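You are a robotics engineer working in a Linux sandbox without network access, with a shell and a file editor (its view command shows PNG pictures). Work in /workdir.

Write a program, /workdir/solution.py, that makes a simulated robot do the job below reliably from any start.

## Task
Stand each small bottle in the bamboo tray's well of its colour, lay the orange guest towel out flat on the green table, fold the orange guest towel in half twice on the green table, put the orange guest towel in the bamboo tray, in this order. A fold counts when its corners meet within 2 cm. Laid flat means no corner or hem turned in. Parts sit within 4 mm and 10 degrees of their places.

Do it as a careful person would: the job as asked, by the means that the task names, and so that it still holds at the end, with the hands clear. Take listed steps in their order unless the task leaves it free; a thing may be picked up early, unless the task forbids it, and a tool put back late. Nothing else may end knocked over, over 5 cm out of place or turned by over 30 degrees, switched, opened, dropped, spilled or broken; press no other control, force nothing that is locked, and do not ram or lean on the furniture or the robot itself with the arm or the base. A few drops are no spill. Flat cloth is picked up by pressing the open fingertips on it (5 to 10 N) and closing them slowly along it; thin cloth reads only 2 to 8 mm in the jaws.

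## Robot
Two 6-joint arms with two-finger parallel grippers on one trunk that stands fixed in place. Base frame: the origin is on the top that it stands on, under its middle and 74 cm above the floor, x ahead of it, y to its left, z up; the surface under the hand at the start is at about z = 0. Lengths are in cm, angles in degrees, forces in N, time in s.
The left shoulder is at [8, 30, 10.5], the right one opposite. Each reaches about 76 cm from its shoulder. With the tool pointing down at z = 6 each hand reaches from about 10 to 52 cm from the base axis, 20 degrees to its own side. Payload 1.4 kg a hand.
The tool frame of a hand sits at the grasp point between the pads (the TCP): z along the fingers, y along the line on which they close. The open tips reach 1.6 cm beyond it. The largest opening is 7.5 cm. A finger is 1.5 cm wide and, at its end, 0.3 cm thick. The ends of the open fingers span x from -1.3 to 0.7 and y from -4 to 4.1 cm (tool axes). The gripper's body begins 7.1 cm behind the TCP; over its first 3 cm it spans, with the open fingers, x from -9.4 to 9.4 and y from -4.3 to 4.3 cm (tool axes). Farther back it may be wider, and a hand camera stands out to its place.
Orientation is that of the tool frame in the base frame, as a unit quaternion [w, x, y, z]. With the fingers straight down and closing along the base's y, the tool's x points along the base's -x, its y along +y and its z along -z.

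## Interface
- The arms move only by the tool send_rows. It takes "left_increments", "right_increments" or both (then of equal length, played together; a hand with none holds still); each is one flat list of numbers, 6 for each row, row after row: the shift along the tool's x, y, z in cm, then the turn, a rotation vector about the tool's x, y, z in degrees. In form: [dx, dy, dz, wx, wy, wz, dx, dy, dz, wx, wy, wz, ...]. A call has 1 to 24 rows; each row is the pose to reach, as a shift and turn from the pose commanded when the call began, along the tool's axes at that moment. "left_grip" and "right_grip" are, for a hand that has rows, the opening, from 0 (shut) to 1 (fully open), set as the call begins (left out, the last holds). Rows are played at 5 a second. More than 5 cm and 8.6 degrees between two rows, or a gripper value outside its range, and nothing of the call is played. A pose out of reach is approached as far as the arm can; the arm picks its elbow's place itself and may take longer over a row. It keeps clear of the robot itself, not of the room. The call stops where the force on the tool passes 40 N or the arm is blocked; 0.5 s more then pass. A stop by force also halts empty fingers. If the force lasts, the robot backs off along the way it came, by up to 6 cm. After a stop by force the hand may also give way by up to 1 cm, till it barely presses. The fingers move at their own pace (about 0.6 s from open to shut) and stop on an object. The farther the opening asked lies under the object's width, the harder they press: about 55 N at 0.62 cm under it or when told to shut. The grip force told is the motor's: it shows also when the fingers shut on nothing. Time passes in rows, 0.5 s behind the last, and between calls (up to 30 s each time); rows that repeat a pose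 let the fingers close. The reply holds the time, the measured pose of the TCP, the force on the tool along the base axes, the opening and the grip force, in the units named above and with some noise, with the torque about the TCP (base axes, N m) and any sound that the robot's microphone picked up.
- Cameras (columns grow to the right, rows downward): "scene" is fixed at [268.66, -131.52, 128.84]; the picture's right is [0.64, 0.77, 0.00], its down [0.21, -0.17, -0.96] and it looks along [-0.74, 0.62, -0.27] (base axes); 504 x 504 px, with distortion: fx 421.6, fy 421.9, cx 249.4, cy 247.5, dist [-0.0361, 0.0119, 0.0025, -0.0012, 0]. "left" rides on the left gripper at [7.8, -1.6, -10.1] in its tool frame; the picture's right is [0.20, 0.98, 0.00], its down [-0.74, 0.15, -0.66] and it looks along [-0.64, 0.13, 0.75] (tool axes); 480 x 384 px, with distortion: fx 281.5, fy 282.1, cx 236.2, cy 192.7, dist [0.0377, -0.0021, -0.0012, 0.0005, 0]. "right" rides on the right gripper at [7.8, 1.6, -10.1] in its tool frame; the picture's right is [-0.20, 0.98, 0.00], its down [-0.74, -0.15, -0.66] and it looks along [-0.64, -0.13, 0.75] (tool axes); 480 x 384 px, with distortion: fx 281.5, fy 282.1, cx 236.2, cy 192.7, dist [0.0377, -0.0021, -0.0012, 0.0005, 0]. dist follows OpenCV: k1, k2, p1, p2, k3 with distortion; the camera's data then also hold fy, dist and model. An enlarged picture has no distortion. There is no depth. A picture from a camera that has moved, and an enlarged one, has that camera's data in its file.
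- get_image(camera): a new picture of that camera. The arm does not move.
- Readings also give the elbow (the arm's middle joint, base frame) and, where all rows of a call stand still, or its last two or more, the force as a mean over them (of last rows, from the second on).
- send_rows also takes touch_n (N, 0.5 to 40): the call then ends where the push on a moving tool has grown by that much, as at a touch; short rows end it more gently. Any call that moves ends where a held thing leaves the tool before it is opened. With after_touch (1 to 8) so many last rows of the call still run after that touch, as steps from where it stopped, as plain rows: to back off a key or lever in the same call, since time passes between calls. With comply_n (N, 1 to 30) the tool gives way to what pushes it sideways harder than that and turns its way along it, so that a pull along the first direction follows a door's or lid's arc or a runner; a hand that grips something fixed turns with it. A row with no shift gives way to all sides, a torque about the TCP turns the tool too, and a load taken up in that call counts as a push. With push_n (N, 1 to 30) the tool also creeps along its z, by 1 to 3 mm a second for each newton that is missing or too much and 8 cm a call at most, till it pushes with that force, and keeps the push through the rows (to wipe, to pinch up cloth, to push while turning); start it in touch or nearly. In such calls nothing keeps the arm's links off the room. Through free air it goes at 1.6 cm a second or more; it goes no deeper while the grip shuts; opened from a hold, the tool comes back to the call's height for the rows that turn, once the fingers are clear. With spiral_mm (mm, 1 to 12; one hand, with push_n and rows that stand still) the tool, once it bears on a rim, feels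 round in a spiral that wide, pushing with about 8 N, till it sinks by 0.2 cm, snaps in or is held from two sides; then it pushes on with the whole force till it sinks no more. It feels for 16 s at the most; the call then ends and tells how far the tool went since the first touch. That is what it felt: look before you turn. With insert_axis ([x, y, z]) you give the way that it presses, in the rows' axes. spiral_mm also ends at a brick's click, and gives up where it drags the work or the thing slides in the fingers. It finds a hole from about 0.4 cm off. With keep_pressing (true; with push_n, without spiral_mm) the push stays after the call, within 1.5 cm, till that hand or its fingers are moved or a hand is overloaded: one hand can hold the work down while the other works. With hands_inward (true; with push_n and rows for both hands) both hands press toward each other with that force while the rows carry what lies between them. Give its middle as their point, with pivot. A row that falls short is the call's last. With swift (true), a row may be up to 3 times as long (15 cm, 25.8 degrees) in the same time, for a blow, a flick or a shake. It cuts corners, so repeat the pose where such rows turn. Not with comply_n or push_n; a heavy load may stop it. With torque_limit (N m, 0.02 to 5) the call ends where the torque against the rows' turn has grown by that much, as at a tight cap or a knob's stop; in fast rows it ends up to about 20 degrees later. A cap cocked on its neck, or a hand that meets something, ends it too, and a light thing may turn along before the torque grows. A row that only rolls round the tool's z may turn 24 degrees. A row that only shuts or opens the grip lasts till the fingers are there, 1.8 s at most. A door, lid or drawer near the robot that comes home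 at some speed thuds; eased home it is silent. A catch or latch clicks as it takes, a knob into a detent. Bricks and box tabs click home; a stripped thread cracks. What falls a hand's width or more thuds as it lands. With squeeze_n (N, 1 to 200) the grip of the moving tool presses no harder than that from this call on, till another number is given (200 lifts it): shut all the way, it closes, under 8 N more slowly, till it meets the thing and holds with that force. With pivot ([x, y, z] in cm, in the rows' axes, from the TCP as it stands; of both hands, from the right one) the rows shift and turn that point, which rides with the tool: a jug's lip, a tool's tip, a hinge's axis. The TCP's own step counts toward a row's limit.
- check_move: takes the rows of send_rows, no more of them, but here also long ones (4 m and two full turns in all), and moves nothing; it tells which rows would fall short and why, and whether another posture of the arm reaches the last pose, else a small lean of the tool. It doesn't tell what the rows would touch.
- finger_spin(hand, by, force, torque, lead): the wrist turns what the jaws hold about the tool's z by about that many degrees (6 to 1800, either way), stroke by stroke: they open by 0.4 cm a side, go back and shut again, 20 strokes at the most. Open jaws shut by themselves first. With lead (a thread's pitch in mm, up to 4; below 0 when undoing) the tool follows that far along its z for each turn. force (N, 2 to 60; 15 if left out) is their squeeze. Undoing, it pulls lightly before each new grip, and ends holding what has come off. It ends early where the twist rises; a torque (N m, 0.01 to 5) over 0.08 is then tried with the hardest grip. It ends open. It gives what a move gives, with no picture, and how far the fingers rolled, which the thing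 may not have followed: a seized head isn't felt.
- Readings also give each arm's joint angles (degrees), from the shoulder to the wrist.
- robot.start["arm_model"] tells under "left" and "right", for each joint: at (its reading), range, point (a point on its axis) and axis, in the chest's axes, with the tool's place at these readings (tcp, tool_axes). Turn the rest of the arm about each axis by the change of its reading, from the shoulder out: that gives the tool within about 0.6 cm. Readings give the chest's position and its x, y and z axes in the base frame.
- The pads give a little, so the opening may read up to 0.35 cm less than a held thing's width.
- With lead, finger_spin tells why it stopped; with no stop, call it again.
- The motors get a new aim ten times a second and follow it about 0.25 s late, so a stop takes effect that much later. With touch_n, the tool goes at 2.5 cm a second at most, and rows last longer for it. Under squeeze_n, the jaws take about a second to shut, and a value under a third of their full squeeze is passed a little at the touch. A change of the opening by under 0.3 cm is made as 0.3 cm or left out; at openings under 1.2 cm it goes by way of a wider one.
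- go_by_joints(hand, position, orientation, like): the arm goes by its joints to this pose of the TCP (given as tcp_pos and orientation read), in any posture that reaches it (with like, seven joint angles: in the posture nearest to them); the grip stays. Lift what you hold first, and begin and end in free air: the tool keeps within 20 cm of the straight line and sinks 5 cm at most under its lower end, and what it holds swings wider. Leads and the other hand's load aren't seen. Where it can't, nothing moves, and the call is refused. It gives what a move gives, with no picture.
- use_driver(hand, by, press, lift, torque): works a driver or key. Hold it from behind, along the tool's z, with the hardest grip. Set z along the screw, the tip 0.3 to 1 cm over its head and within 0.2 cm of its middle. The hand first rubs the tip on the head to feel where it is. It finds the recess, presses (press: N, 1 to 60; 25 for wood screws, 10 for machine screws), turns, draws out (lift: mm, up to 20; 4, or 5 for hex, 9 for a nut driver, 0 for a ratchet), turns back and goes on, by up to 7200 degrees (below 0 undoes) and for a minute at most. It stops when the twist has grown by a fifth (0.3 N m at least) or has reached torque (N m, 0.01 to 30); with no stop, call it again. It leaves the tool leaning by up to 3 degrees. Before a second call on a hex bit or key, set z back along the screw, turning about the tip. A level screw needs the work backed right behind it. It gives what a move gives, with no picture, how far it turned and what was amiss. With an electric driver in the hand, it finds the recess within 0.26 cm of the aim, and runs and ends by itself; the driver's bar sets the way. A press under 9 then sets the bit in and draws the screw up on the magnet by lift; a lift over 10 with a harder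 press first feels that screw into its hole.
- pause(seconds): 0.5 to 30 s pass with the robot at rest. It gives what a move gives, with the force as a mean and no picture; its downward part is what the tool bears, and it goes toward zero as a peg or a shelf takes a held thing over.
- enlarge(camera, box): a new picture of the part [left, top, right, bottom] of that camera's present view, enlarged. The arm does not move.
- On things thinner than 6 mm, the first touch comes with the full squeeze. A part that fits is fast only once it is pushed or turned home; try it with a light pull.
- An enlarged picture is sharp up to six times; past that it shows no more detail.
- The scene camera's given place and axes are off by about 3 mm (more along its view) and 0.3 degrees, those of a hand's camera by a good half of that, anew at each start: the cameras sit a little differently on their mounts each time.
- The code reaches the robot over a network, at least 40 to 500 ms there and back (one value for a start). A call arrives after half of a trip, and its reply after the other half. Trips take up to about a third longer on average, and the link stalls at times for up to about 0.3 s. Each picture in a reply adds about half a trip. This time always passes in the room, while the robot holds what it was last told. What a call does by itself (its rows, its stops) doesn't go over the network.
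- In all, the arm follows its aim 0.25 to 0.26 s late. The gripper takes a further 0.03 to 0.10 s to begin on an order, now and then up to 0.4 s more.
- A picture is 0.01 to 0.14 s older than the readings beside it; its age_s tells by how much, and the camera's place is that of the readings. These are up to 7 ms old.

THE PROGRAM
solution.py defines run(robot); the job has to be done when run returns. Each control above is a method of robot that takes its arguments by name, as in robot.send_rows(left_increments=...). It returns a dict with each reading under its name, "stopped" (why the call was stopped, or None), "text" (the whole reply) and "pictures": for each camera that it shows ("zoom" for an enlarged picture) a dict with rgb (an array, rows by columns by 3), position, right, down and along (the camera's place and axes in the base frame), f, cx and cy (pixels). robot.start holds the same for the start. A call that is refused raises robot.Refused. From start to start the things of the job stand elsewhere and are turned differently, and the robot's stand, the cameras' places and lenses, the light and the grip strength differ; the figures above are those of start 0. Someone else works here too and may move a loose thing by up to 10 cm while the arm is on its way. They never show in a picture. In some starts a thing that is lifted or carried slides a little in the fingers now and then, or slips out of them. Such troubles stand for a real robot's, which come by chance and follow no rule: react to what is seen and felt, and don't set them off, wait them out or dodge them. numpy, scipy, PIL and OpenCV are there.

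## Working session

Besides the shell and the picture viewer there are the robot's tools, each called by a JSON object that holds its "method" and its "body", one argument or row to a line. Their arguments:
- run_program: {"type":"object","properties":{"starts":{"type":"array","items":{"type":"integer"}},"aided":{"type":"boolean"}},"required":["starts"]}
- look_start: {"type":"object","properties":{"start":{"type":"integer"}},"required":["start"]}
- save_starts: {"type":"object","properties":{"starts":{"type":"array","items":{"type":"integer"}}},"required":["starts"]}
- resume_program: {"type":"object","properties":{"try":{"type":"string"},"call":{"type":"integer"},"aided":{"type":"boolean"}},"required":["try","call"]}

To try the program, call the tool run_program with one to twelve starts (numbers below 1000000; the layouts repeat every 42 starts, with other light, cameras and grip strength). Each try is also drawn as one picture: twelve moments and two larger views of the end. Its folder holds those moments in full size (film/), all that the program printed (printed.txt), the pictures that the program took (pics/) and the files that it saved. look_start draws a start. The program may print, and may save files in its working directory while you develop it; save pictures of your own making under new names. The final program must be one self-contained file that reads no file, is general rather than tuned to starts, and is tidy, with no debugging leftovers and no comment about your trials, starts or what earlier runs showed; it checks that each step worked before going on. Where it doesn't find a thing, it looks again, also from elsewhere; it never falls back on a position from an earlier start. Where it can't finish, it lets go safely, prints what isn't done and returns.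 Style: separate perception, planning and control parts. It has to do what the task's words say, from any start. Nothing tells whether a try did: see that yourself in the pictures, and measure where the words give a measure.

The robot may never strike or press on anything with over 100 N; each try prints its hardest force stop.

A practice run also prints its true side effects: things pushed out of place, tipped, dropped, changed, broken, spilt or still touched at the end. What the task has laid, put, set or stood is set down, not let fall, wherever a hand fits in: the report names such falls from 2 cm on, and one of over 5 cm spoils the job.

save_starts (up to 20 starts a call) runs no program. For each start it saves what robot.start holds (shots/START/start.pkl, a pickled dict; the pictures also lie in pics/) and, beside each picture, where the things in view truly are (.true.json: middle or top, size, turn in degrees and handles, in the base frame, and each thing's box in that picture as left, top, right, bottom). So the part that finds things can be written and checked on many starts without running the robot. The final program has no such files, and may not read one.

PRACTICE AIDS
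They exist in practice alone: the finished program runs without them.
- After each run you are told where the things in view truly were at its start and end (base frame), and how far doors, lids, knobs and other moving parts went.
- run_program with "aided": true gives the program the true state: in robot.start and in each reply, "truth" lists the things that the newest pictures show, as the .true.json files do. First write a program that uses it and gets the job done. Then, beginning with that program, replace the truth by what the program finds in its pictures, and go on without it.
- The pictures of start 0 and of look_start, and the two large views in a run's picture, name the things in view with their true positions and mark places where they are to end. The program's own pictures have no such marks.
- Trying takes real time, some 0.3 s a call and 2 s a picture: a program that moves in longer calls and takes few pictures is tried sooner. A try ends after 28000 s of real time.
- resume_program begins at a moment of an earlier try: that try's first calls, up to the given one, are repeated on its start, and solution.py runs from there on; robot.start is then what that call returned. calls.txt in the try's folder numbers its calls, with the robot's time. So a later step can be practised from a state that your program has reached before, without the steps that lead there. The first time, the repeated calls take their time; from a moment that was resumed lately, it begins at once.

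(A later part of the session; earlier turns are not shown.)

```bash
cd /workdir; ls; wc -l src/*.py
```

```text
__pycache__
build.sh
cal0.pkl
cal0.py
cal1.py
cal2.pkl
col0.py
col3.pkl
dev.py
exp
fake.py
kin0.py
lay.py
lay2.py
lib0.py
mont.py
mrun.py
off.py
per0.py
pics
pm.py
pnp0.py
runs
shots
solution.py
src
start0
summ.py
t1.py
t10.py
t11.py
t12.py
t13.py
t14.py
t15.py
t16.py
t17.py
t18.py
t19.py
t2.py
t3.py
t4.py
t5.py
t6.py
t7.py
t8.py
t9.py
tcal.py
tcal2.py
tcal3.py
tcal4.py
tcal5.py
tcal6.py
tcal7.py
tcol.py
tcol2.py
tcol3.py
tmap.py
tr.py
view
  340 src/10_geometry.py
  307 src/20_perception.py
  101 src/22_map.py
   94 src/24_outline.py
   99 src/30_planning.py
  117 src/32_plan_bottles.py
  142 src/34_plan_towel.py
  101 src/40_control.py
   61 src/45_skills.py
  155 src/50_survey.py
  193 src/55_bottles.py
  238 src/60_towel.py
 1948 total
```

```bash
cd /workdir; cat src/60_towel.py
```

```text
class ClothSkills:
    """Looking at the towel, pinching it, carrying it and letting it go."""

    def __init__(self, skills, scene):
        self.skills, self.scene = skills, scene
        self.outline = None
        self.held, self.twists = {}, {}

    def clearance(self, hand, neighbour=None):
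        arm, blocks = self.skills.arms[hand], self.scene.blocks()
        return lambda joints: arm.clearance(joints, blocks, neighbour, PINCH_OPENING, floor=-1.5)

    def holds(self, hand):
        return 0.12 < self.skills.width(hand) < 3.0

    def tips(self, hand):
        return fingertips(*self.skills.pose(hand))

    def span(self):
        return norm(self.tips("left") - self.tips("right"))

    def look(self, targets):
        """Takes the towel's outline from steep views that show each point, if they can, twice."""
        skills, hand = self.skills, nearest_hand(targets.mean(axis=0))
        skills.park(OTHER[hand])
        joints, shown, fineness = skills.viewpoints(hand, targets, (30, 52), 60)
        places = skills.arms[hand].camera(joints)[0]
        worth = shown * np.sqrt(np.maximum(fineness, 0)) * unit(places[:, None] - targets)[..., 2] ** 2
        views, seen, apart = [], np.zeros(len(targets)), np.ones(len(joints))
        while len(joints) and (len(views) < 2 or len(views) < 4 and shown[:, seen == 0].any()):
            best = (worth @ 0.1 ** seen * apart / np.sum(0.1 ** seen) - joint_distance(joints, skills.joints(hand)) / 2000).argmax()
            views.append(skills.view_from(hand, joints[best]))
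            seen, apart = seen + shown[best], np.minimum(apart, 0.3 + norm(places - places[best]) / 25)
        if not views:
            raise Setback("there is no place to look at the towel from")
        skills.park(hand)
        self.outline = Outline(views, self.scene.table)
        return self.outline

    def shift_seen(self, hand, point, guess=np.zeros(2), reach=2.0):
        """How far the towel's border round a point lies from where it was, as this hand's camera shows it."""
        return self.outline.shift_to(Outline([self.skills.snap(hand)], self.scene.table), point, guess, reach)

    def plan(self, choices):
        """The best pinches and postures for some hands, while any other hand is parked."""
        bodies = {hand: None if OTHER[hand] in choices else self.skills.arms[OTHER[hand]].all_spheres(parked(OTHER[hand])) for hand in choices}
        return plan_pinches(self.skills.arms, choices, {hand: self.clearance(hand, bodies[hand]) for hand in choices})

    def approach(self, grips):
        """Brings the open hands above their (pinch, posture) grips; gives the poses that a last look calls for."""
        skills = self.skills
        if grips is None:
            raise Setback("the hands can't get at the towel")
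        poses = {hand: skills.arms[hand].pose(joints) for hand, (_, joints) in grips.items()}
        for hand in sorted(poses, key=lambda hand: -norm(poses[hand][0] - skills.arms[hand].base)):
            place, axes = poses[hand]
            skills.travel(hand, skills.arms[hand].reach(at_height(place, HOVER), axes), grips[hand][0].opening)
        return {hand: (place + at_height(self.shift_seen(hand, grips[hand][0].point), 0), axes) for hand, (place, axes) in poses.items()}

    def take(self, grips):
        """Presses the open fingertips down, closes them along the cloth and lifts it a little."""
        skills, poses = self.skills, self.approach(grips)
        if not skills.glide({hand: [(place + 4 * UP, axes), (place + 1.6 * UP, axes)] for hand, (place, axes) in poses.items()}, 2.0):
            raise Setback("something is in the way of the towel")
        skills.glide({hand: [(place + 1.0 * UP, axes)] for hand, (place, axes) in poses.items()}, SLOW)
        down = unit(np.sum([-UP @ axes for _, axes in poses.values()], axis=0))
        skills.hold_still(poses, 8, push_n=PINCH_PUSH, insert_axis=down.tolist())
        self.held = {hand: pinch for hand, (pinch, _) in grips.items()}
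        self.shut()
        skills.shift(dict.fromkeys(poses, 2.5 * UP))
        line = self.line({hand: self.tips(hand) for hand in poses}, 0.0)
        self.twists = {hand: yaw_and_slant(axes)[0] - line for hand, (_, axes) in poses.items()}
        if not all(map(self.holds, poses)):
            raise Setback("the pinch did not take the towel")

    def shut(self):
        """On several layers the hand follows the closing jaws, so that the finger on the cloth does not drag the top one."""
        skills = self.skills
        for hand, pinch in self.held.items():
            openings = np.linspace(pinch.opening, 0.5 * pinch.layers, 4)
            for before, after in zip(openings, openings[1:]) if pinch.layers > 1 else ():
                skills.shift({hand: at_height(pinch.inward * (before - after) / 2, 0)}, grips={hand: after if after > openings[-1] else 0})
        skills.set_jaws(dict.fromkeys(self.held, 0), 4)

    @staticmethod
    def line(tips, turned):
        return heading(tips["left"] - tips["right"]) if len(tips) == 2 else turned

    def plan_way(self, starts, ways, twists, turned=0.0):
        """Joint paths that take the fingertips through waypoints; two hands turn with the line between them, one as told."""
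        skills, hands = self.skills, list(ways)
        arms = [skills.arms[hand] for hand in hands]
        keys = np.stack([[fingertips(*arm.pose(starts[arm.hand])), *ways[arm.hand]] for arm in arms], axis=1)
        counts = 1 + (norm(np.diff(keys, axis=0)).max(axis=1) / 3).astype(int)
        tips = np.concatenate([keys[:1]] + [np.linspace(a, b, count + 1)[1:] for a, b, count in zip(keys, keys[1:], counts)])
        yaws = self.line(dict(zip(hands, tips.swapaxes(0, 1))), np.linspace(0, turned, len(tips)))[:, None] + [twists[hand] for hand in hands]

        def gaps(joints):
            bodies = {hand: arm.all_spheres(joints[..., i, :], PINCH_OPENING) for i, (hand, arm) in enumerate(zip(hands, arms))}
            return np.stack([self.clearance(hand, bodies.get(OTHER[hand], skills.body(OTHER[hand])))(joints[..., i, :])
                             for i, hand in enumerate(hands)], -1)

        paths = plan_carrying(arms, [starts[hand] for hand in hands], tips, yaws, gaps)
        if Arm.joint_margin(paths[1:]).min() < -1 or np.abs(np.diff(paths, axis=0)).max() > 40 or gaps(paths).min() < min(gaps(paths[0]).min() - 0.3, 0):
            raise Setback("there is no clear way for the hands with the towel")
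        return dict(zip(hands, paths.swapaxes(0, 1)))

    def carry(self, ways, pace=3.0, turned=0.0):
        arrived = self.skills.follow(self.plan_way({hand: self.skills.joints(hand) for hand in ways}, ways, self.twists, turned), pace)
        self.twists = {hand: twist + turned for hand, twist in self.twists.items()}
        if not all(map(self.holds, ways)):
            raise Setback("the towel has slipped from the fingers")
        if not arrived:
            raise Setback("a hand with the towel was stopped on its way")

    def let_go(self, away):
        """Opens the jaws and draws the fingers away from the edge that they held, so that it falls flat."""
        skills, held, self.held = self.skills, self.held, {}
        skills.set_jaws({hand: pinch.opening for hand, pinch in held.items()}, 3)
        places = {hand: skills.pose(hand)[0] + at_height(1.5 * away, 1.0) for hand in held}
        skills.glide({hand: [(place, None), (at_height(place, max(place[2], HOVER)), None)] for hand, place in places.items()}, 2.5)


class TowelWork(ClothSkills):
    """Spreads the towel, folds it and puts it in the tray."""

    def __init__(self, skills, scene):
        super().__init__(skills, scene)
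        self.site = None

    def prepare(self):
        views = self.scene.map_middle()
        self.site = plan_site(self.skills.arms.values(), self.scene.table)
        self.outline = Outline(views, self.scene.table)

    def look_at_site(self):
        return self.look(self.site.point(*np.mgrid[-24:25:6, -16:17:8].reshape(2, -1)))

    def abreast(self, stages):
        """Waypoints for both hands side by side, from (ahead, span, height) on the site."""
        return {hand: [self.site.point(ahead, SIDE[hand] * span / 2, z) for ahead, span, z in stages] for hand in HANDS}

    def plan_pair(self, left, right):
        wanted = across(unit(left.tip - right.tip))
        return self.plan({"left": list(corner_pinches(left, wanted)), "right": list(corner_pinches(right, wanted))})

    def choose_corners(self):
        """Grips at the two corners that both hands can take and that are most like the ends of a short edge."""
        pairs = [(pair_cost(*pair) + self.skills.random.uniform(), pair) for pair in itertools.combinations(self.outline.corners[:9], 2)
                 if norm(pair[0].tip - pair[1].tip) > 12]
        best, least = None, np.inf
        for cost, pair in sorted(pairs, key=lambda entry: entry[0]):
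            if cost > least:
                break
            for left, right in (pair, pair[::-1]):
                if left.tip[1] > right.tip[1] - 10:
                    grips, effort = self.plan_pair(left, right)
                    if cost + effort / 15 < least:
                        best, least = grips, cost + effort / 15
        if best is None:
            raise Setback("the towel shows no two corners that the hands can take")
        return best

    def tension(self):
        self.skills.hold_still(HANDS, 2)
        return (self.skills.force("right") - self.skills.force("left"))[:2] @ across(direction(self.site.yaw))

    def stretch(self, ahead):
        """Hangs the towel up and draws the hands apart till its top edge is taut; gives their span."""
        span = min(self.span(), TOWEL_WIDTH - 5)
        ways = self.abreast([(ahead, span, HANG_HEIGHT)])
        middle = np.mean([self.tips(hand) for hand in HANDS], axis=0)
        lifted = {hand: at_height(middle + (self.tips(hand) - middle) * span / self.span(), 15) for hand in HANDS}
        self.carry({hand: [lifted[hand], *ways[hand]] for hand in HANDS})
        slack = self.tension()
        while span < WIDEST_SPAN:
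            span += 1.5
            self.carry(self.abreast([(ahead, span, HANG_HEIGHT)]), 1.0)
            if self.tension() > slack + 7:
                return self.span() - 1.0
        return span

    def lay(self, span, start):
        """Lets the hanging towel down toward the robot, so that its lower edge comes to lie at the far side."""
        end = -TOWEL_LENGTH / 2 + self.held["left"].flap
        self.carry(self.abreast([(start, span, HANG_HEIGHT)]), 1.5)
        self.skills.hold_still(HANDS, 4)
        left_over = max(end - start + TOWEL_LENGTH, 0)
        self.carry(self.abreast([(start - 6, span, HANG_HEIGHT - 5), (end + 4, span, 4 + left_over), (end, span, 1.0)]), 2.5)
        self.let_go(-direction(self.site.yaw))

    def fold(self, grips, goals, way, length, pull=0.0):
        """Folds the pinched edge over onto the goals; on the way up it draws the towel in by `pull`."""
        self.take(grips)
        layers = max(pinch.layers for pinch in self.held.values())
        ends = {hand: goals[hand] - way * pinch.flap for hand, pinch in self.held.items()}
        top, before, shifts = 2 * layers * TOWEL_THICKNESS, length / 5, dict.fromkeys(ends, -pull * way)

        def stages(*steps):
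            return {hand: [at_height(end + shifts[hand] - back * way, z) for back, z in steps] for hand, end in ends.items()}

        peak = [(length / 2 - 1.5, 0.69 * length)] if pull else []
        self.carry(stages(*peak, (length / 2 - 0.5, length / 2 - 7), (before, top + 1.1 * before)), 2.0)
        shifts = {hand: self.shift_seen(hand, goals[hand], -pull * way, 6.0 if pull else 2.5) for hand in ends}
        self.carry(stages((2.5, top + 3), (0, top + 0.3)), 1.5)
        self.let_go(way)

    def fold_length(self, sheet):
        """Folds the near edge of the flat towel onto the far one."""
        way = direction(sheet.yaw)
        grips, _ = self.plan({hand: [(Pinch(sheet.corners[-1, SIDE[hand]].tip - SIDE[hand] * PINCH_INSET * across(way), way), 0)] for hand in HANDS})
        goals = {hand: sheet.corners[1, SIDE[hand]].tip - (SIDE[hand] * (PINCH_INSET - 0.35) + 0.5) * across(way) for hand in HANDS}
        self.fold(grips, goals, way, TOWEL_LENGTH, max(sheet.centre[0] - np.clip(self.scene.tray.bed[0] - TOWEL_LENGTH / 4, FOLD_NEAREST, FOLD_NEAREST + 4), 0.1))

    def plan_side_fold(self, sheet, side, near_hand, inset=2.2):
        along = direction(sheet.yaw)
        way, ends = -side * across(along), {near_hand: -1, OTHER[near_hand]: 1}
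        grips, cost = self.plan({hand: [(Pinch(sheet.corners[end, side].tip - end * inset * along, way, 2), 0)] for hand, end in ends.items()})
        return cost, grips, {hand: sheet.corners[end, -side].tip - end * inset * along for hand, end in ends.items()}, way

    def plan_one_hand_fold(self, sheet, side, hand, share=0.5):
        start, goal = (share * sheet.corners[1, edge].tip + (1 - share) * sheet.corners[-1, edge].tip for edge in (side, -side))
        way = unit(goal - start)
        grips, cost = self.plan({hand: [(Pinch(start, way, 2), 0)]})
        return cost, grips, {hand: goal - 0.7 * way}, way

    def stow(self, sheet, side, hand):
        """Takes the folded towel by its closed long side and draws it over the tray's rim into the bed."""
        outward, tray = side * across(direction(sheet.yaw)), self.scene.tray
        pinch = Pinch((sheet.corners[1, side].tip + sheet.corners[-1, side].tip) / 2, -outward, 4)
        self.take(self.plan({hand: [(pinch, 0)]})[0])
        bed = Site(tray.bed, heading(across(tray.along) * np.sign(across(tray.along) @ outward)))
        entry, last = max(bed.local(self.tips(hand))[0] + 3, -TRAY_WIDTH), sheet.size[1] / 2 - pinch.flap
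        self.carry({hand: [bed.point(entry, 0, 7)]}, 1.5, wrap(bed.yaw - heading(outward)))
        self.carry({hand: [bed.point(-TRAY_WIDTH / 2, 0, 8), bed.point(last - 3, 0, 7), bed.point(last, 0, TRAY_FLOOR + 2.0)]}, 1.5)
        self.let_go(direction(bed.yaw))
```

```bash
cd /workdir; cat src/34_plan_towel.py; cat src/24_outline.py
```

```text
PINCH_OPENING, PINCH_PUSH, PINCH_OUTSIDE, PINCH_INSET = 3.6, 7.0, 0.7, 1.5
HANG_HEIGHT, WIDEST_SPAN, FOLD_NEAREST = 43.0, 33.0, 21.0


def plan_site(arms, table):
    """The place for the flat towel, its length pointing away from the robot: bare, and in both hands' reach."""
    centres = np.mgrid[28:44:0.5, -32:32:0.5].reshape(2, -1).T
    rim = evenly_spaced(np.array([[1, 1], [1, -1], [-1, -1], [-1, 1], [1, 1]]) * [TOWEL_LENGTH / 2, TOWEL_WIDTH / 2], 100)
    found = []
    for yaw in range(-30, 31, 3):
        frame = Site(np.zeros(2), yaw)
        room = table.room(centres[:, None] + frame.point(*rim.T)[:, :2]).min(axis=1)
        costs = 6 * np.maximum(1.5 - room, 0) + 1.5 * np.maximum(3.5 - room, 0) + abs(yaw) / 12
        for arm in arms:
            far, near = (centres + frame.point(end * (TOWEL_LENGTH / 2 - 1), arm.side * 12)[:2] for end in (1, -1))
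            costs += np.maximum(norm(far - arm.base[:2]) - 50, 0) ** 2 / 20 + np.maximum(16 - norm(near - arm.base[:2]), 0) ** 2 / 3
            costs += np.maximum(19 - norm(near), 0) ** 2 / 3
        found.append((costs.min(), Site(centres[costs.argmin()], yaw)))
    return min(found, key=lambda entry: entry[0])[1]


def pair_cost(first, second):
    """How unlike the two ends of the towel's short edge two corners of the outline are."""
    chord = second.tip - first.tip
    askew = sum(np.degrees(np.arccos(min((corner.edges @ unit(sign * chord)).max(), 1))) for corner, sign in ((first, 1), (second, -1)))
    spare = TOWEL_WIDTH - norm(chord)
    return first.doubt + second.doubt + min(askew / 25, 3) + max(spare, 0) / 4 + np.clip(-2 * (spare + 1.5), 0, 6)


def slanted_axes(yaw, slant):
    """Tool orientation whose camera looks toward yaw, with the fingers tipped by a plane vector of degrees."""
    return from_rotvec(at_height(-across(slant), 0)) @ tool_axes(yaw)


def yaw_and_slant(axes):
    slant = unit(axes[:2, 2]) * np.degrees(np.arccos(np.clip(-axes[2, 2], -1, 1)))
    return np.array([heading(-(slanted_axes(0, -slant) @ FINGERS_DOWN @ axes)[:, 0]), *slant])


def fingertips(place, axes):
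    return place + TIP_REACH * axes[..., 2]


@dataclass
class Pinch:
    """A pinch across an edge of the cloth: one fingertip on the table just outside `point`, the other on the cloth."""
    point: np.ndarray
    inward: np.ndarray
    layers: int = 1

    @property
    def opening(self):
        return PINCH_OPENING + 0.5 * (self.layers - 1)

    @property
    def flap(self):
        """How far beyond the fingertips the edge comes to lie when it is let go."""
        return self.opening - PINCH_OUTSIDE - 0.85

    def pose(self, yaw, lean):
        """The tool's pose; it tips toward the cloth by as much as the cloth is thick."""
        rise = 0.4 * self.layers - 0.2
        tipped = from_rotvec(at_height(-across(self.inward) * np.degrees(rise / self.opening), 0))
        axes = tipped @ tool_axes(yaw, lean)
        middle = self.point + self.inward * (self.opening / 2 - PINCH_OUTSIDE) - 0.3 * direction(yaw)
        return at_height(middle, rise / 2) - TIP_REACH * axes[..., 2], axes


def corner_pinches(corner, wanted):
    """The ways to pinch a corner, each with a cost for closing along another direction than the wanted one."""
    middle = unit(corner.edges.sum(axis=0))
    half = np.degrees(np.arccos(middle @ corner.edges[0]))
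    for turned in np.linspace(-1, 1, 5) * min(half, 90 - half):
        inward = direction(heading(middle) + turned)
        point = corner.tip + PINCH_INSET * np.sqrt(2) * (middle - inward * (middle @ inward))
        yield Pinch(point, inward), np.degrees(np.arccos(min(abs(inward @ wanted), 1))) / 4


def plan_pinches(arms, choices, clearances):
    """For each hand, one of its (pinch, cost) choices and a posture for it, clear of the other hand; and the cost."""
    yaws, leans = np.mgrid[-90:91:180, -12:37:4].reshape(2, -1)
    options = {}
    for hand, pinches in choices.items():
        rated = []
        for pinch, extra in pinches:
            joints, costs = rated_postures(arms[hand], *pinch.pose(heading(pinch.inward) + yaws, leans), clearances[hand])
            rated += zip(costs + extra + np.abs(leans) / 5, itertools.repeat(pinch), joints)
        options[hand] = sorted(rated, key=lambda option: option[0])[:60]
    costs = sum(np.ix_(*([option[0] for option in options[hand]] for hand in options)))
    if len(options) == 2:
        first, second = (arms[hand].all_spheres(np.array([option[2] for option in options[hand]]), PINCH_OPENING)[:, 7:] for hand in options)
        gaps = sphere_gap(first[:, None], second) - 1.0
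        costs = np.where(gaps < 0.1, np.inf, costs + 10 * np.maximum(2 - gaps, 0))
    if costs.min() == np.inf:
        return None, np.inf
    best = np.unravel_index(costs.argmin(), costs.shape)
    return {hand: options[hand][index][1:] for hand, index in zip(options, best)}, costs.min()


def plan_carrying(arms, starts, tips, yaws, gaps):
    """Joint paths that take the fingertips of one or both hands through points (step, hand, xyz).

    The hands stay as upright, and as near their yaws (step, hand), as their joints and the gaps allow.
    Each hand's yaw and slant are sought as seen from its shoulder, where they change least.
    """
    bearings = heading(tips - [arm.base for arm in arms])
    first = np.array([yaw_and_slant(turn(2, -bearing) @ arm.pose(joints)[1]) for arm, joints, bearing in zip(arms, starts, bearings[0])])
    firmness = np.interp(tips[..., 2:], [4, 16], [1 / 8, 1 / 30])
    steps = norm(np.diff(tips, axis=0)).max(axis=1) + 0.3
    smoothing = np.kron(np.diff(np.eye(len(tips)), axis=0) / (3 * np.sqrt(steps))[:, None], np.eye(first.size))

    def postures(angles):
        axes = turn(2, bearings) @ slanted_axes(angles[..., 0], angles[..., 1:])
        places = tips - TIP_REACH * axes[..., 2]
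        return np.stack([arm.solve(places[..., i, :], axes[..., i, :, :]) for i, arm in enumerate(arms)], -2)

    def strains(angles):
        joints = postures(angles)
        awry = np.concatenate([wrap(angles[..., :1] + (bearings - yaws)[..., None]), angles[..., 1:]], -1) * firmness
        beyond = np.maximum(7 - np.minimum(joints - JOINT_LOW, JOINT_HIGH - joints), 0)
        close = 4 * np.maximum(1.5 - gaps(joints), 0)[..., None]
        return np.concatenate([awry, beyond, close], -1).reshape(angles.shape[:-2] + (-1,))

    def unpacked(values):
        return np.concatenate([first.ravel(), values]).reshape(tips.shape)

    def misfits(values):
        return np.concatenate([strains(unpacked(values)).ravel(), smoothing @ unpacked(values).ravel()])

    def slopes(values):
        nudges = 0.2 * np.eye(first.size).reshape(-1, 1, *first.shape)
        changes = (strains(unpacked(values) + nudges) - strains(unpacked(values) - nudges)) / 0.4
        return np.vstack([block_diag(*changes.transpose(1, 2, 0)), smoothing])[:, first.size:]

    guesses = np.tile(first * [1, 0, 0], (40, len(tips), 1, 1))
    guesses[..., 1] = 3.0 * np.arange(40)[:, None, None]
    upright = np.minimum(Arm.joint_margin(postures(guesses)), 5).argmax(axis=0)
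    guess = np.take_along_axis(guesses, upright[None, ..., None], 0)[0]
    best = least_squares(misfits, guess[1:].ravel(), slopes, ftol=1e-3, max_nfev=60)
    return postures(unpacked(best.x))


FINE_STEP = 0.2
FINE_CELLS = MAP_ORIGIN + np.moveaxis(np.indices((375, 841)), 0, -1) * FINE_STEP


@dataclass
class Corner:
    """A corner of the outline: its edges' directions, how far they run straight, and how unlike the cloth's own it is."""
    tip: np.ndarray
    edges: np.ndarray
    runs: np.ndarray
    doubt: float


@dataclass
class Sheet(Site):
    """A rectangle of cloth: its size along and across its heading, and its corners by (end, side), each 1 or -1."""
    size: np.ndarray
    corners: dict


def fit_line(points):
    """A point on the line, its direction from the first point to the last, and the points' scatter."""
    middle = points.mean(axis=0)
    _, spreads, axes = np.linalg.svd(points - middle, full_matrices=False)
    return middle, axes[0] * np.sign(axes[0] @ (points[-1] - points[0])), spreads[1] / np.sqrt(len(points))


def straight_run(points):
    """How far a line of points stays near its chord."""
    offsets = points - points[0]
    for end in range(len(points) - 1, 0, -2):
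        if np.abs(offsets[:end] @ across(unit(offsets[end]))).max() < 0.5 + end * FINE_STEP / 40:
            return norm(offsets[end])
    return 0.0


class Outline:
    """The towel's shape from above: what some view shows as cloth and none as the table or the tray."""

    def __init__(self, views, table, z=0.3):
        self.views = views
        cells = at_height(FINE_CELLS, z)
        cloth = np.max([view.sample(view.mask("towel"), cells) for view in views], axis=0) > 0.5
        ground = np.max([view.sample(view.mask("ground") + view.mask("bamboo"), cells) for view in views], axis=0) > 0.5
        self.mask = ndimage.binary_fill_holes(largest_part(opened(cloth & ~ground & (table.inside(cells) > -2), 1)))
        self.area = self.mask.sum() * FINE_STEP ** 2
        if self.area < 40:
            raise Setback("the towel is not to be seen")
        self.outside = distance_from(self.mask, FINE_STEP)
        self.from_ground = distance_from(ground, FINE_STEP)
        border = max(cv2.findContours(self.mask.astype(np.uint8), cv2.RETR_EXTERNAL, cv2.CHAIN_APPROX_NONE)[0], key=len)
        border = ndimage.gaussian_filter1d(MAP_ORIGIN + border[:, 0, ::-1] * FINE_STEP, 1.0, axis=0, mode="wrap")
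        self.border = evenly_spaced(border, int(norm(np.diff(border, axis=0)).sum() / FINE_STEP))
        self.corners = sorted(self.find_corners(), key=lambda corner: corner.doubt)

    def find_corners(self, span=15):
        before, after = np.roll(self.border, span, axis=0), np.roll(self.border, -span, axis=0)
        pointedness = (unit(before - self.border) * unit(after - self.border)).sum(axis=1)
        peaks = pointedness == ndimage.maximum_filter1d(pointedness, span + 2, mode="wrap")
        for index in np.flatnonzero(peaks & (pointedness > -0.72) & (self.outside((before + after) / 2) < 0)):
            sides = [self.border[(index + sign * np.arange(260)) % len(self.border)] for sign in (-1, 1)]
            middles, edges, scatters = map(np.array, zip(*(fit_line(side[4:22]) for side in sides)))
            apex = middles[0] + edges[0] * np.linalg.lstsq(edges.T, middles[1] - middles[0], rcond=None)[0][0]
            bluntness = norm(apex - self.border[index])
            unseen = np.mean([self.from_ground(side[:22]) > 0.7 for side in sides])
            doubt = abs(np.degrees(np.arcsin(edges[0] @ edges[1]))) / 12 + max(bluntness - 0.3, 0) / 0.3 + scatters.sum() / 0.15 + 4 * unseen
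            yield Corner(apex if bluntness < 0.7 else self.border[index], edges, np.array([straight_run(side) for side in sides]), doubt)

    def sheet(self, yaw):
        """The rectangle that fits the outline, headed within 45 degrees of a yaw."""
        centre, _, tilt = cv2.minAreaRect(self.border.astype(np.float32))
        frame = Site(np.array(centre), yaw + wrap(4 * (tilt - yaw)) / 4)
        corners = {}
        for key in itertools.product((1, -1), repeat=2):
            furthest = self.border[(frame.local(self.border) @ key).argmax()]
            edges = -np.array(key)[:, None] * direction(frame.yaw + np.array([0, 90]))
            corners[key] = min(self.corners + [Corner(furthest, edges, np.zeros(2), 9.0)],
                               key=lambda corner: 5 * norm(corner.tip - furthest) + corner.doubt)
        tips = np.array([corner.tip for corner in corners.values()])
        along, sideways = np.transpose(list(corners)) @ tips / 2
        return Sheet(tips.mean(axis=0), heading(along - across(sideways)), norm(np.array([along, sideways])), corners)

    def shift_to(self, later, point, guess, reach):
        """How far the border round a point has moved in a later outline."""
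        points = self.border[norm(self.border - point[:2]) < 4.0][::2]
        shifts = plane_grid(guess, reach, FINE_STEP / 2, 0).reshape(-1, 3)[:, :2]
        moved = shifts[:, None] + points
        misfits = np.minimum(np.abs(later.outside(moved)) + np.maximum(later.from_ground(moved) - 0.8, 0), 1).mean(axis=1)
        best = (misfits + 0.15 * norm(shifts - guess) / reach).argmin()
        if not misfits[best] < 0.55:
            raise Setback("the towel is not where it was")
        return shifts[best]
```

```bash
cd /workdir; cat src/10_geometry.py
```

```text
"""Stands the bottles in their wells, spreads the towel, folds it twice and puts it in the tray.

Lengths are in cm, angles in degrees, forces in N. The parts are: geometry, perception,
planning, control and the job itself.
"""
import itertools
from dataclasses import dataclass
from typing import Callable

import cv2
import numpy as np
from scipy import ndimage
from scipy.linalg import block_diag
from scipy.optimize import least_squares
from scipy.sparse import csr_matrix
from scipy.sparse.csgraph import dijkstra
from scipy.spatial.transform import Rotation

HANDS = ("left", "right")
SIDE = {"left": 1, "right": -1}
OTHER = {"left": "right", "right": "left"}
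UP = np.array([0.0, 0.0, 1.0])

BOTTLE_RADIUS, BOTTLE_HEIGHT, CAP_RADIUS = 1.4, 7.8, 1.1
LABEL_FOOT, LABEL_TOP = 2.6, 4.45
GREY_TRAY_FLOOR = 0.4
TRAY_LENGTH, TRAY_WIDTH, TRAY_TOP, TRAY_FLOOR = 33.6, 21.0, 2.6, 0.6
WELL_RADIUS, RING_RADIUS, WELL_PITCH, WELL_ROW_OFFSET = 1.52, 2.0, 4.1, 14.0
BED_OFFSET = 2.7
TOWEL_WIDTH, TOWEL_LENGTH, TOWEL_THICKNESS = 27.6, 43.5, 0.6


class Setback(Exception):
    """A step did not work out; the caller may look again and retry."""


# ======================================================================================
# Geometry: rotations, the arms' kinematics and clearances
# ======================================================================================

FINGERS_DOWN = np.diag([-1.0, 1.0, -1.0])
JOINT_LOW = np.array([-148.0, -88.0, 35.0, -88.0, -88.0, -118.0])
JOINT_HIGH = np.array([148.0, 118.0, 175.0, 88.0, 88.0, 118.0])
HOME = np.array([0.0, 24.9, 72.7, 82.3, 0.0, 0.0])
JOINT_SOFTNESS = np.array([0.0, 0.07, 0.06, 0.2, 0.3, 0.0])
ERROR_SPREAD = np.array([0.7, 0.6, 0.6, 3, 2, 4] + [0.12] * 3 + [0.2] * 3 + [0.2] * 3 + [0.4])
SHOULDER_OFFSET, UPPER_ARM, WRIST_DROP = 2.0, 26.4, 7.4
FOREARM = np.array([24.5, 0.0, 6.0])
WRIST_TO_TCP = np.array([-4.4, 0.0, -16.62])
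TIP_REACH, FULL_OPENING = 1.6, 7.5


def turn(axis, degrees):
    """Rotation matrices about the x, y or z axis (0, 1, 2) for any array of angles."""
    angle = np.radians(degrees)
    i, j = (axis + 1) % 3, (axis + 2) % 3
    matrix = np.zeros(np.shape(angle) + (3, 3))
    matrix[..., axis, axis] = 1
    matrix[..., i, i] = matrix[..., j, j] = np.cos(angle)
    matrix[..., j, i] = np.sin(angle)
    matrix[..., i, j] = -np.sin(angle)
    return matrix


def to_rotvec(matrix):
    return Rotation.from_matrix(matrix).as_rotvec(degrees=True)


def from_rotvec(degrees):
    return Rotation.from_rotvec(np.reshape(degrees, (-1, 3)), degrees=True).as_matrix().reshape(np.shape(degrees) + (3,))


def norm(vectors):
    return np.linalg.norm(vectors, axis=-1)


def unit(vectors):
    return vectors / np.maximum(norm(vectors), 1e-9)[..., None]


def heading(vector):
    return np.degrees(np.arctan2(vector[..., 1], vector[..., 0]))


def direction(degrees):
    return np.stack([np.cos(np.radians(degrees)), np.sin(np.radians(degrees))], -1)


def across(vector):
    """The plane vector turned a quarter turn to the left."""
    return np.stack([-vector[..., 1], vector[..., 0]], -1)


def wrap(degrees):
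    return (degrees + 180) % 360 - 180


def at_height(points, z):
    points = np.asarray(points, float)[..., :2]
    return np.concatenate([points, np.broadcast_to(z, points.shape[:-1])[..., None]], -1)


def resampled(path, count):
    marks = np.linspace(0, len(path) - 1, count)
    return np.column_stack([np.interp(marks, np.arange(len(path)), values) for values in np.transpose(path)])


def evenly_spaced(line, count):
    lengths = np.concatenate([[0], np.cumsum(norm(np.diff(line, axis=0)) + 1e-9)])
    return np.column_stack([np.interp(np.linspace(0, lengths[-1], count), lengths, values) for values in line.T])


def tool_axes(yaw, lean=0.0):
    """Tool orientation with level jaws; the camera looks, and the fingers lean, toward yaw."""
    return turn(2, yaw) @ turn(1, -np.asarray(lean, float)) @ FINGERS_DOWN


def tool_reading(readings, hand):
    w, x, y, z = readings[hand + "_orientation"]
    return np.array(readings[hand + "_tcp_pos"], float), Rotation.from_quat([x, y, z, w]).as_matrix()


def picture_axes(picture):
    left, _, right = np.linalg.svd(np.column_stack([picture["right"], picture["down"], picture["along"]]))
    return left @ right


@dataclass
class Site:
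    """A place on the table with a heading."""
    centre: np.ndarray
    yaw: float

    def point(self, ahead, left, z=0.0):
        along = direction(self.yaw)
        return at_height(self.centre + np.multiply.outer(ahead, along) + np.multiply.outer(left, across(along)), z)

    def local(self, points):
        along = direction(self.yaw)
        return (points[..., :2] - self.centre) @ np.column_stack([along, across(along)])


@dataclass
class Block:
    """An upright obstacle on the table, given by its height and the level distance from it."""
    height: float
    side_distance: Callable

    def distance(self, points):
        beside, above = self.side_distance(points), points[..., 2] - self.height
        return np.hypot(np.maximum(beside, 0), np.maximum(above, 0)) + np.minimum(np.maximum(beside, above), 0)

    def without(self, other, margin):
        """This block, less what lies within a margin of another."""
        return Block(self.height, lambda points: np.maximum(self.side_distance(points), margin - other.side_distance(points)))


@dataclass
class Bottle:
    """The middle of a bottle's foot and its axis: in the base frame, or in that of the hand that holds it."""
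    foot: np.ndarray
    axis: np.ndarray

    def point(self, height):
        return self.foot + np.multiply.outer(height, self.axis)

    @property
    def cap(self):
        return self.point(BOTTLE_HEIGHT)

    @property
    def stands(self):
        return self.axis[2] > 0.95

    def block(self):
        spine = self.point(np.linspace(0, BOTTLE_HEIGHT, 1 if self.stands else 7))[:, :2]
        height = self.cap[2] if self.stands else max(self.foot[2], self.cap[2]) + BOTTLE_RADIUS
        return Block(height, lambda points: norm(points[..., None, :2] - spine).min(axis=-1) - BOTTLE_RADIUS)


def bottle_under(cap):
    return Bottle(cap - BOTTLE_HEIGHT * UP, UP)


MAST = np.array([[0, 0, 1, 7.0]] + [[-0.16 * z, 0, z, 4.0] for z in range(6, 60, 5)] + [[-9, 0, 63, 7.0]])


def sphere_gap(first, second):
    """Least gap between two sets of spheres (x, y, z, radius), for each leading index."""
    first, second = first[..., :, None, :], second[..., None, :, :]
    return (norm(first[..., :3] - second[..., :3]) - first[..., 3] - second[..., 3]).min(axis=(-2, -1))


class Arm:
    """One arm's kinematics. Joints: swing, shoulder, elbow, wrist pitch, wrist lean, roll.

    The true angles differ from the motors' readings by offsets and by a sag under gravity, which
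    the readings make up for in the home posture only, and the camera sits a little off its
    stated place. The calibration estimates these errors.
    """

    def __init__(self, hand, start):
        self.hand = hand
        self.side = SIDE[hand]
        self.base = np.array([6.0, 30.0 * self.side, 10.5])
        self.set_errors(np.zeros(len(ERROR_SPREAD)))
        place, axes = tool_reading(start, hand)
        picture = start["pictures"][hand]
        self.camera_place = (picture["position"] - place) @ axes
        self.camera_axes = axes.T @ picture_axes(picture)

    def set_errors(self, errors):
        """Takes the errors in units of ERROR_SPREAD."""
        self.errors = errors
        self.offsets, shift, self.mount_shift, self.mount_turn, sag = np.split(errors * ERROR_SPREAD, [6, 9, 12, 15])
        self.softness = JOINT_SOFTNESS * (1 + sag)
        self.shift = shift + self.read_pose(HOME)[0] - self.read_pose(HOME + self.deflection(HOME))[0]

    def deflection(self, joints):
        """True angles less readings."""
        upper, fore, hand = np.moveaxis(np.radians(np.cumsum(joints[..., 1:4], -1) - [0, 90, 180]), -1, 0)
        wrist = -1.5 * np.sin(hand)
        elbow = wrist + 5.3 * np.cos(fore) + 1.5 * np.sin(fore)
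        lean = -0.7 * np.sin(np.radians(joints[..., 4])) * np.cos(hand)
        torques = np.stack([0 * hand, elbow + 8.8 * np.sin(upper), elbow, wrist, lean, 0 * hand], -1)
        return self.offsets + self.softness * torques

    def true_links(self, joints):
        return [(place + self.shift, axes) for place, axes in self.links(joints + self.deflection(joints))]

    def links(self, angles):
        """Places and orientations along the arm, from the shoulder to the TCP."""
        angles = np.asarray(angles, float)
        swing = turn(2, angles[..., 0])
        upper = swing @ turn(1, angles[..., 1])
        fore = upper @ turn(1, angles[..., 2] - 90)
        wrist = fore @ turn(1, angles[..., 3] - 90)
        hand = wrist @ turn(0, angles[..., 4]) @ turn(2, angles[..., 5])
        shoulder = self.base + SHOULDER_OFFSET * swing[..., 0]
        elbow = shoulder + UPPER_ARM * upper[..., 2]
        pitch = elbow + fore @ FOREARM
        centre = pitch - WRIST_DROP * wrist[..., 2]
        return [(shoulder, upper), (elbow, fore), (centre, wrist), (centre + hand @ WRIST_TO_TCP, hand @ FINGERS_DOWN)]

    def read_pose(self, joints):
        """The TCP's pose as the robot reckons it."""
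        return self.links(joints)[-1]

    def pose(self, joints):
        """The TCP's true pose at these joint readings."""
        return self.true_links(joints)[-1]

    def camera(self, joints):
        place, axes = self.pose(joints)
        return (place + axes @ (self.camera_place + self.mount_shift),
                axes @ from_rotvec(self.mount_turn) @ self.camera_axes)

    def picture_joints(self, picture):
        axes = picture_axes(picture) @ self.camera_axes.T
        return self.read_joints(picture["position"] - axes @ self.camera_place, axes)

    def read_joints(self, place, axes):
        """Inverse of read_pose; out of reach, the elbow comes out beyond its range."""
        hand = axes @ FINGERS_DOWN
        centre = place - hand @ WRIST_TO_TCP - self.base
        swing = heading(centre)
        local = turn(2, -swing) @ hand
        pitch = np.arctan2(local[..., 0, 2], local[..., 2, 2])
        lean = -np.arcsin(np.clip(local[..., 1, 2], -1, 1))
        roll = np.arctan2(local[..., 1, 0], local[..., 1, 1])
        out = norm(centre[..., :2]) - SHOULDER_OFFSET + WRIST_DROP * np.sin(pitch)
        up = centre[..., 2] + WRIST_DROP * np.cos(pitch)
        fore = norm(FOREARM)
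        cosine = (out ** 2 + up ** 2 - UPPER_ARM ** 2 - fore ** 2) / (2 * UPPER_ARM * fore)
        bend = np.arccos(np.clip(cosine, -1, 1))
        shoulder = np.arctan2(out, up) - np.arctan2(fore * np.sin(bend), UPPER_ARM + fore * np.cos(bend))
        elbow = bend + np.arctan2(FOREARM[2], FOREARM[0]) - np.maximum(cosine - 1, 0)
        rest = np.stack([shoulder, elbow, pitch + np.pi - shoulder - elbow, lean, roll], -1)
        return np.concatenate([swing[..., None], np.degrees(rest)], -1)

    def solve(self, place, axes):
        """Joint readings at which the TCP truly has this pose."""
        angles = self.read_joints(place - self.shift, axes)
        return angles - self.deflection(angles - self.offsets)

    def reach(self, place, axes):
        """Like solve, but the fingers lean away from the shoulder as far as the joints need."""
        place = np.asarray(place, float)
        outward = turn(2, heading(place - self.base))
        leans = turn(1, -np.arange(0.0, 120.0)).reshape((-1,) + (1,) * (place.ndim - 1) + (3, 3))
        joints = self.solve(place, outward @ leans @ np.swapaxes(outward, -1, -2) @ axes)
        least = np.minimum(self.joint_margin(joints), 2).argmax(axis=0)
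        return np.take_along_axis(joints, least[None, ..., None], 0)[0]

    @staticmethod
    def joint_margin(joints):
        return np.minimum(joints - JOINT_LOW, JOINT_HIGH - joints).min(axis=-1)

    def spheres(self, joints, opening=FULL_OPENING, load=()):
        """Spheres covering the arm's links, its wrist and its hand with a load (tool frame)."""
        shoulder, elbow, wrist, tool = self.true_links(joints)
        jaw = opening / 2
        fingers = [[x, sign * (jaw + y), z, radius] for sign in (-1, 1) for x, y, z, radius in (
            (-0.2, 0.1, 1.0, 0.6), (-0.6, 0.4, -0.8, 1.0), (-1.4, 0.7, -3.2, 1.8),
            (-4.6, 0.3, -4.6, 1.6), (-8.0, 0.0, -5.4, 1.5))]
        body = [[-4.4, 0, -9.0, 4.8], [-4.4, 0, -13.0, 3.3], [3.0, -self.side, -11.0, 1.0], [*self.camera_place, 2.2]]

        def carried(frame, local):
            local = np.array(local, float)
            centres = frame[0][..., None, :] + local[:, :3] @ np.swapaxes(frame[1], -1, -2)
            return at_radius(centres, local[:, 3])

        post = carried(shoulder, [[0, 0, z, 4.3 if z == 0 else 3.5] for z in (0, 5, 10, 15, 20, 26)])
        foot = np.array([[0, 0, 4.0, 5.4], [0, 6.5, 0, 5.6], [0, -6.5, 0, 5.6]]) + [*self.base[:2], 0, 0]
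        foot = np.broadcast_to(foot, post.shape[:-2] + foot.shape)
        fore = carried(elbow, [[x, 0, 6, 3.5] for x in (0, 6, 12, 18)] + [[*FOREARM, 4.0]])
        motors = carried(wrist, [[0, 0, 1.5, 3.8], [5.5, 0, 0, 3.8]])
        return np.concatenate([foot, post, fore], -2), motors, carried(tool, fingers + body + list(load))

    def all_spheres(self, joints, opening=FULL_OPENING):
        return np.concatenate(self.spheres(joints, opening), -2)

    def clearance(self, joints, blocks=(), neighbour=None, opening=FULL_OPENING, load=(), floor=0.0):
        """Least gap to the arm itself, the mast, the other arm's spheres, blocks and a floor."""
        links, motors, hand = self.spheres(joints, opening, load)
        front = np.concatenate([motors, hand], -2)
        moving = np.concatenate([links[..., 5:, :], front], -2)
        gaps = [sphere_gap(hand, links), sphere_gap(motors, links[..., :9, :]), sphere_gap(moving, MAST),
                (front[..., 2] - front[..., 3]).min(-1) - floor,
                ((self.links(joints)[2][0] - self.base)[..., :2] * direction(joints[..., 0])).sum(-1) - 4]
        if neighbour is not None:
            gaps.append(sphere_gap(moving, neighbour) - 1.0)
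        gaps += [(block.distance(front) - front[..., 3]).min(-1) for block in blocks]
        return np.min(gaps, axis=0)


def at_radius(centres, radii):
    return np.concatenate([centres, np.broadcast_to(radii, centres.shape[:-1])[..., None]], -1)
```

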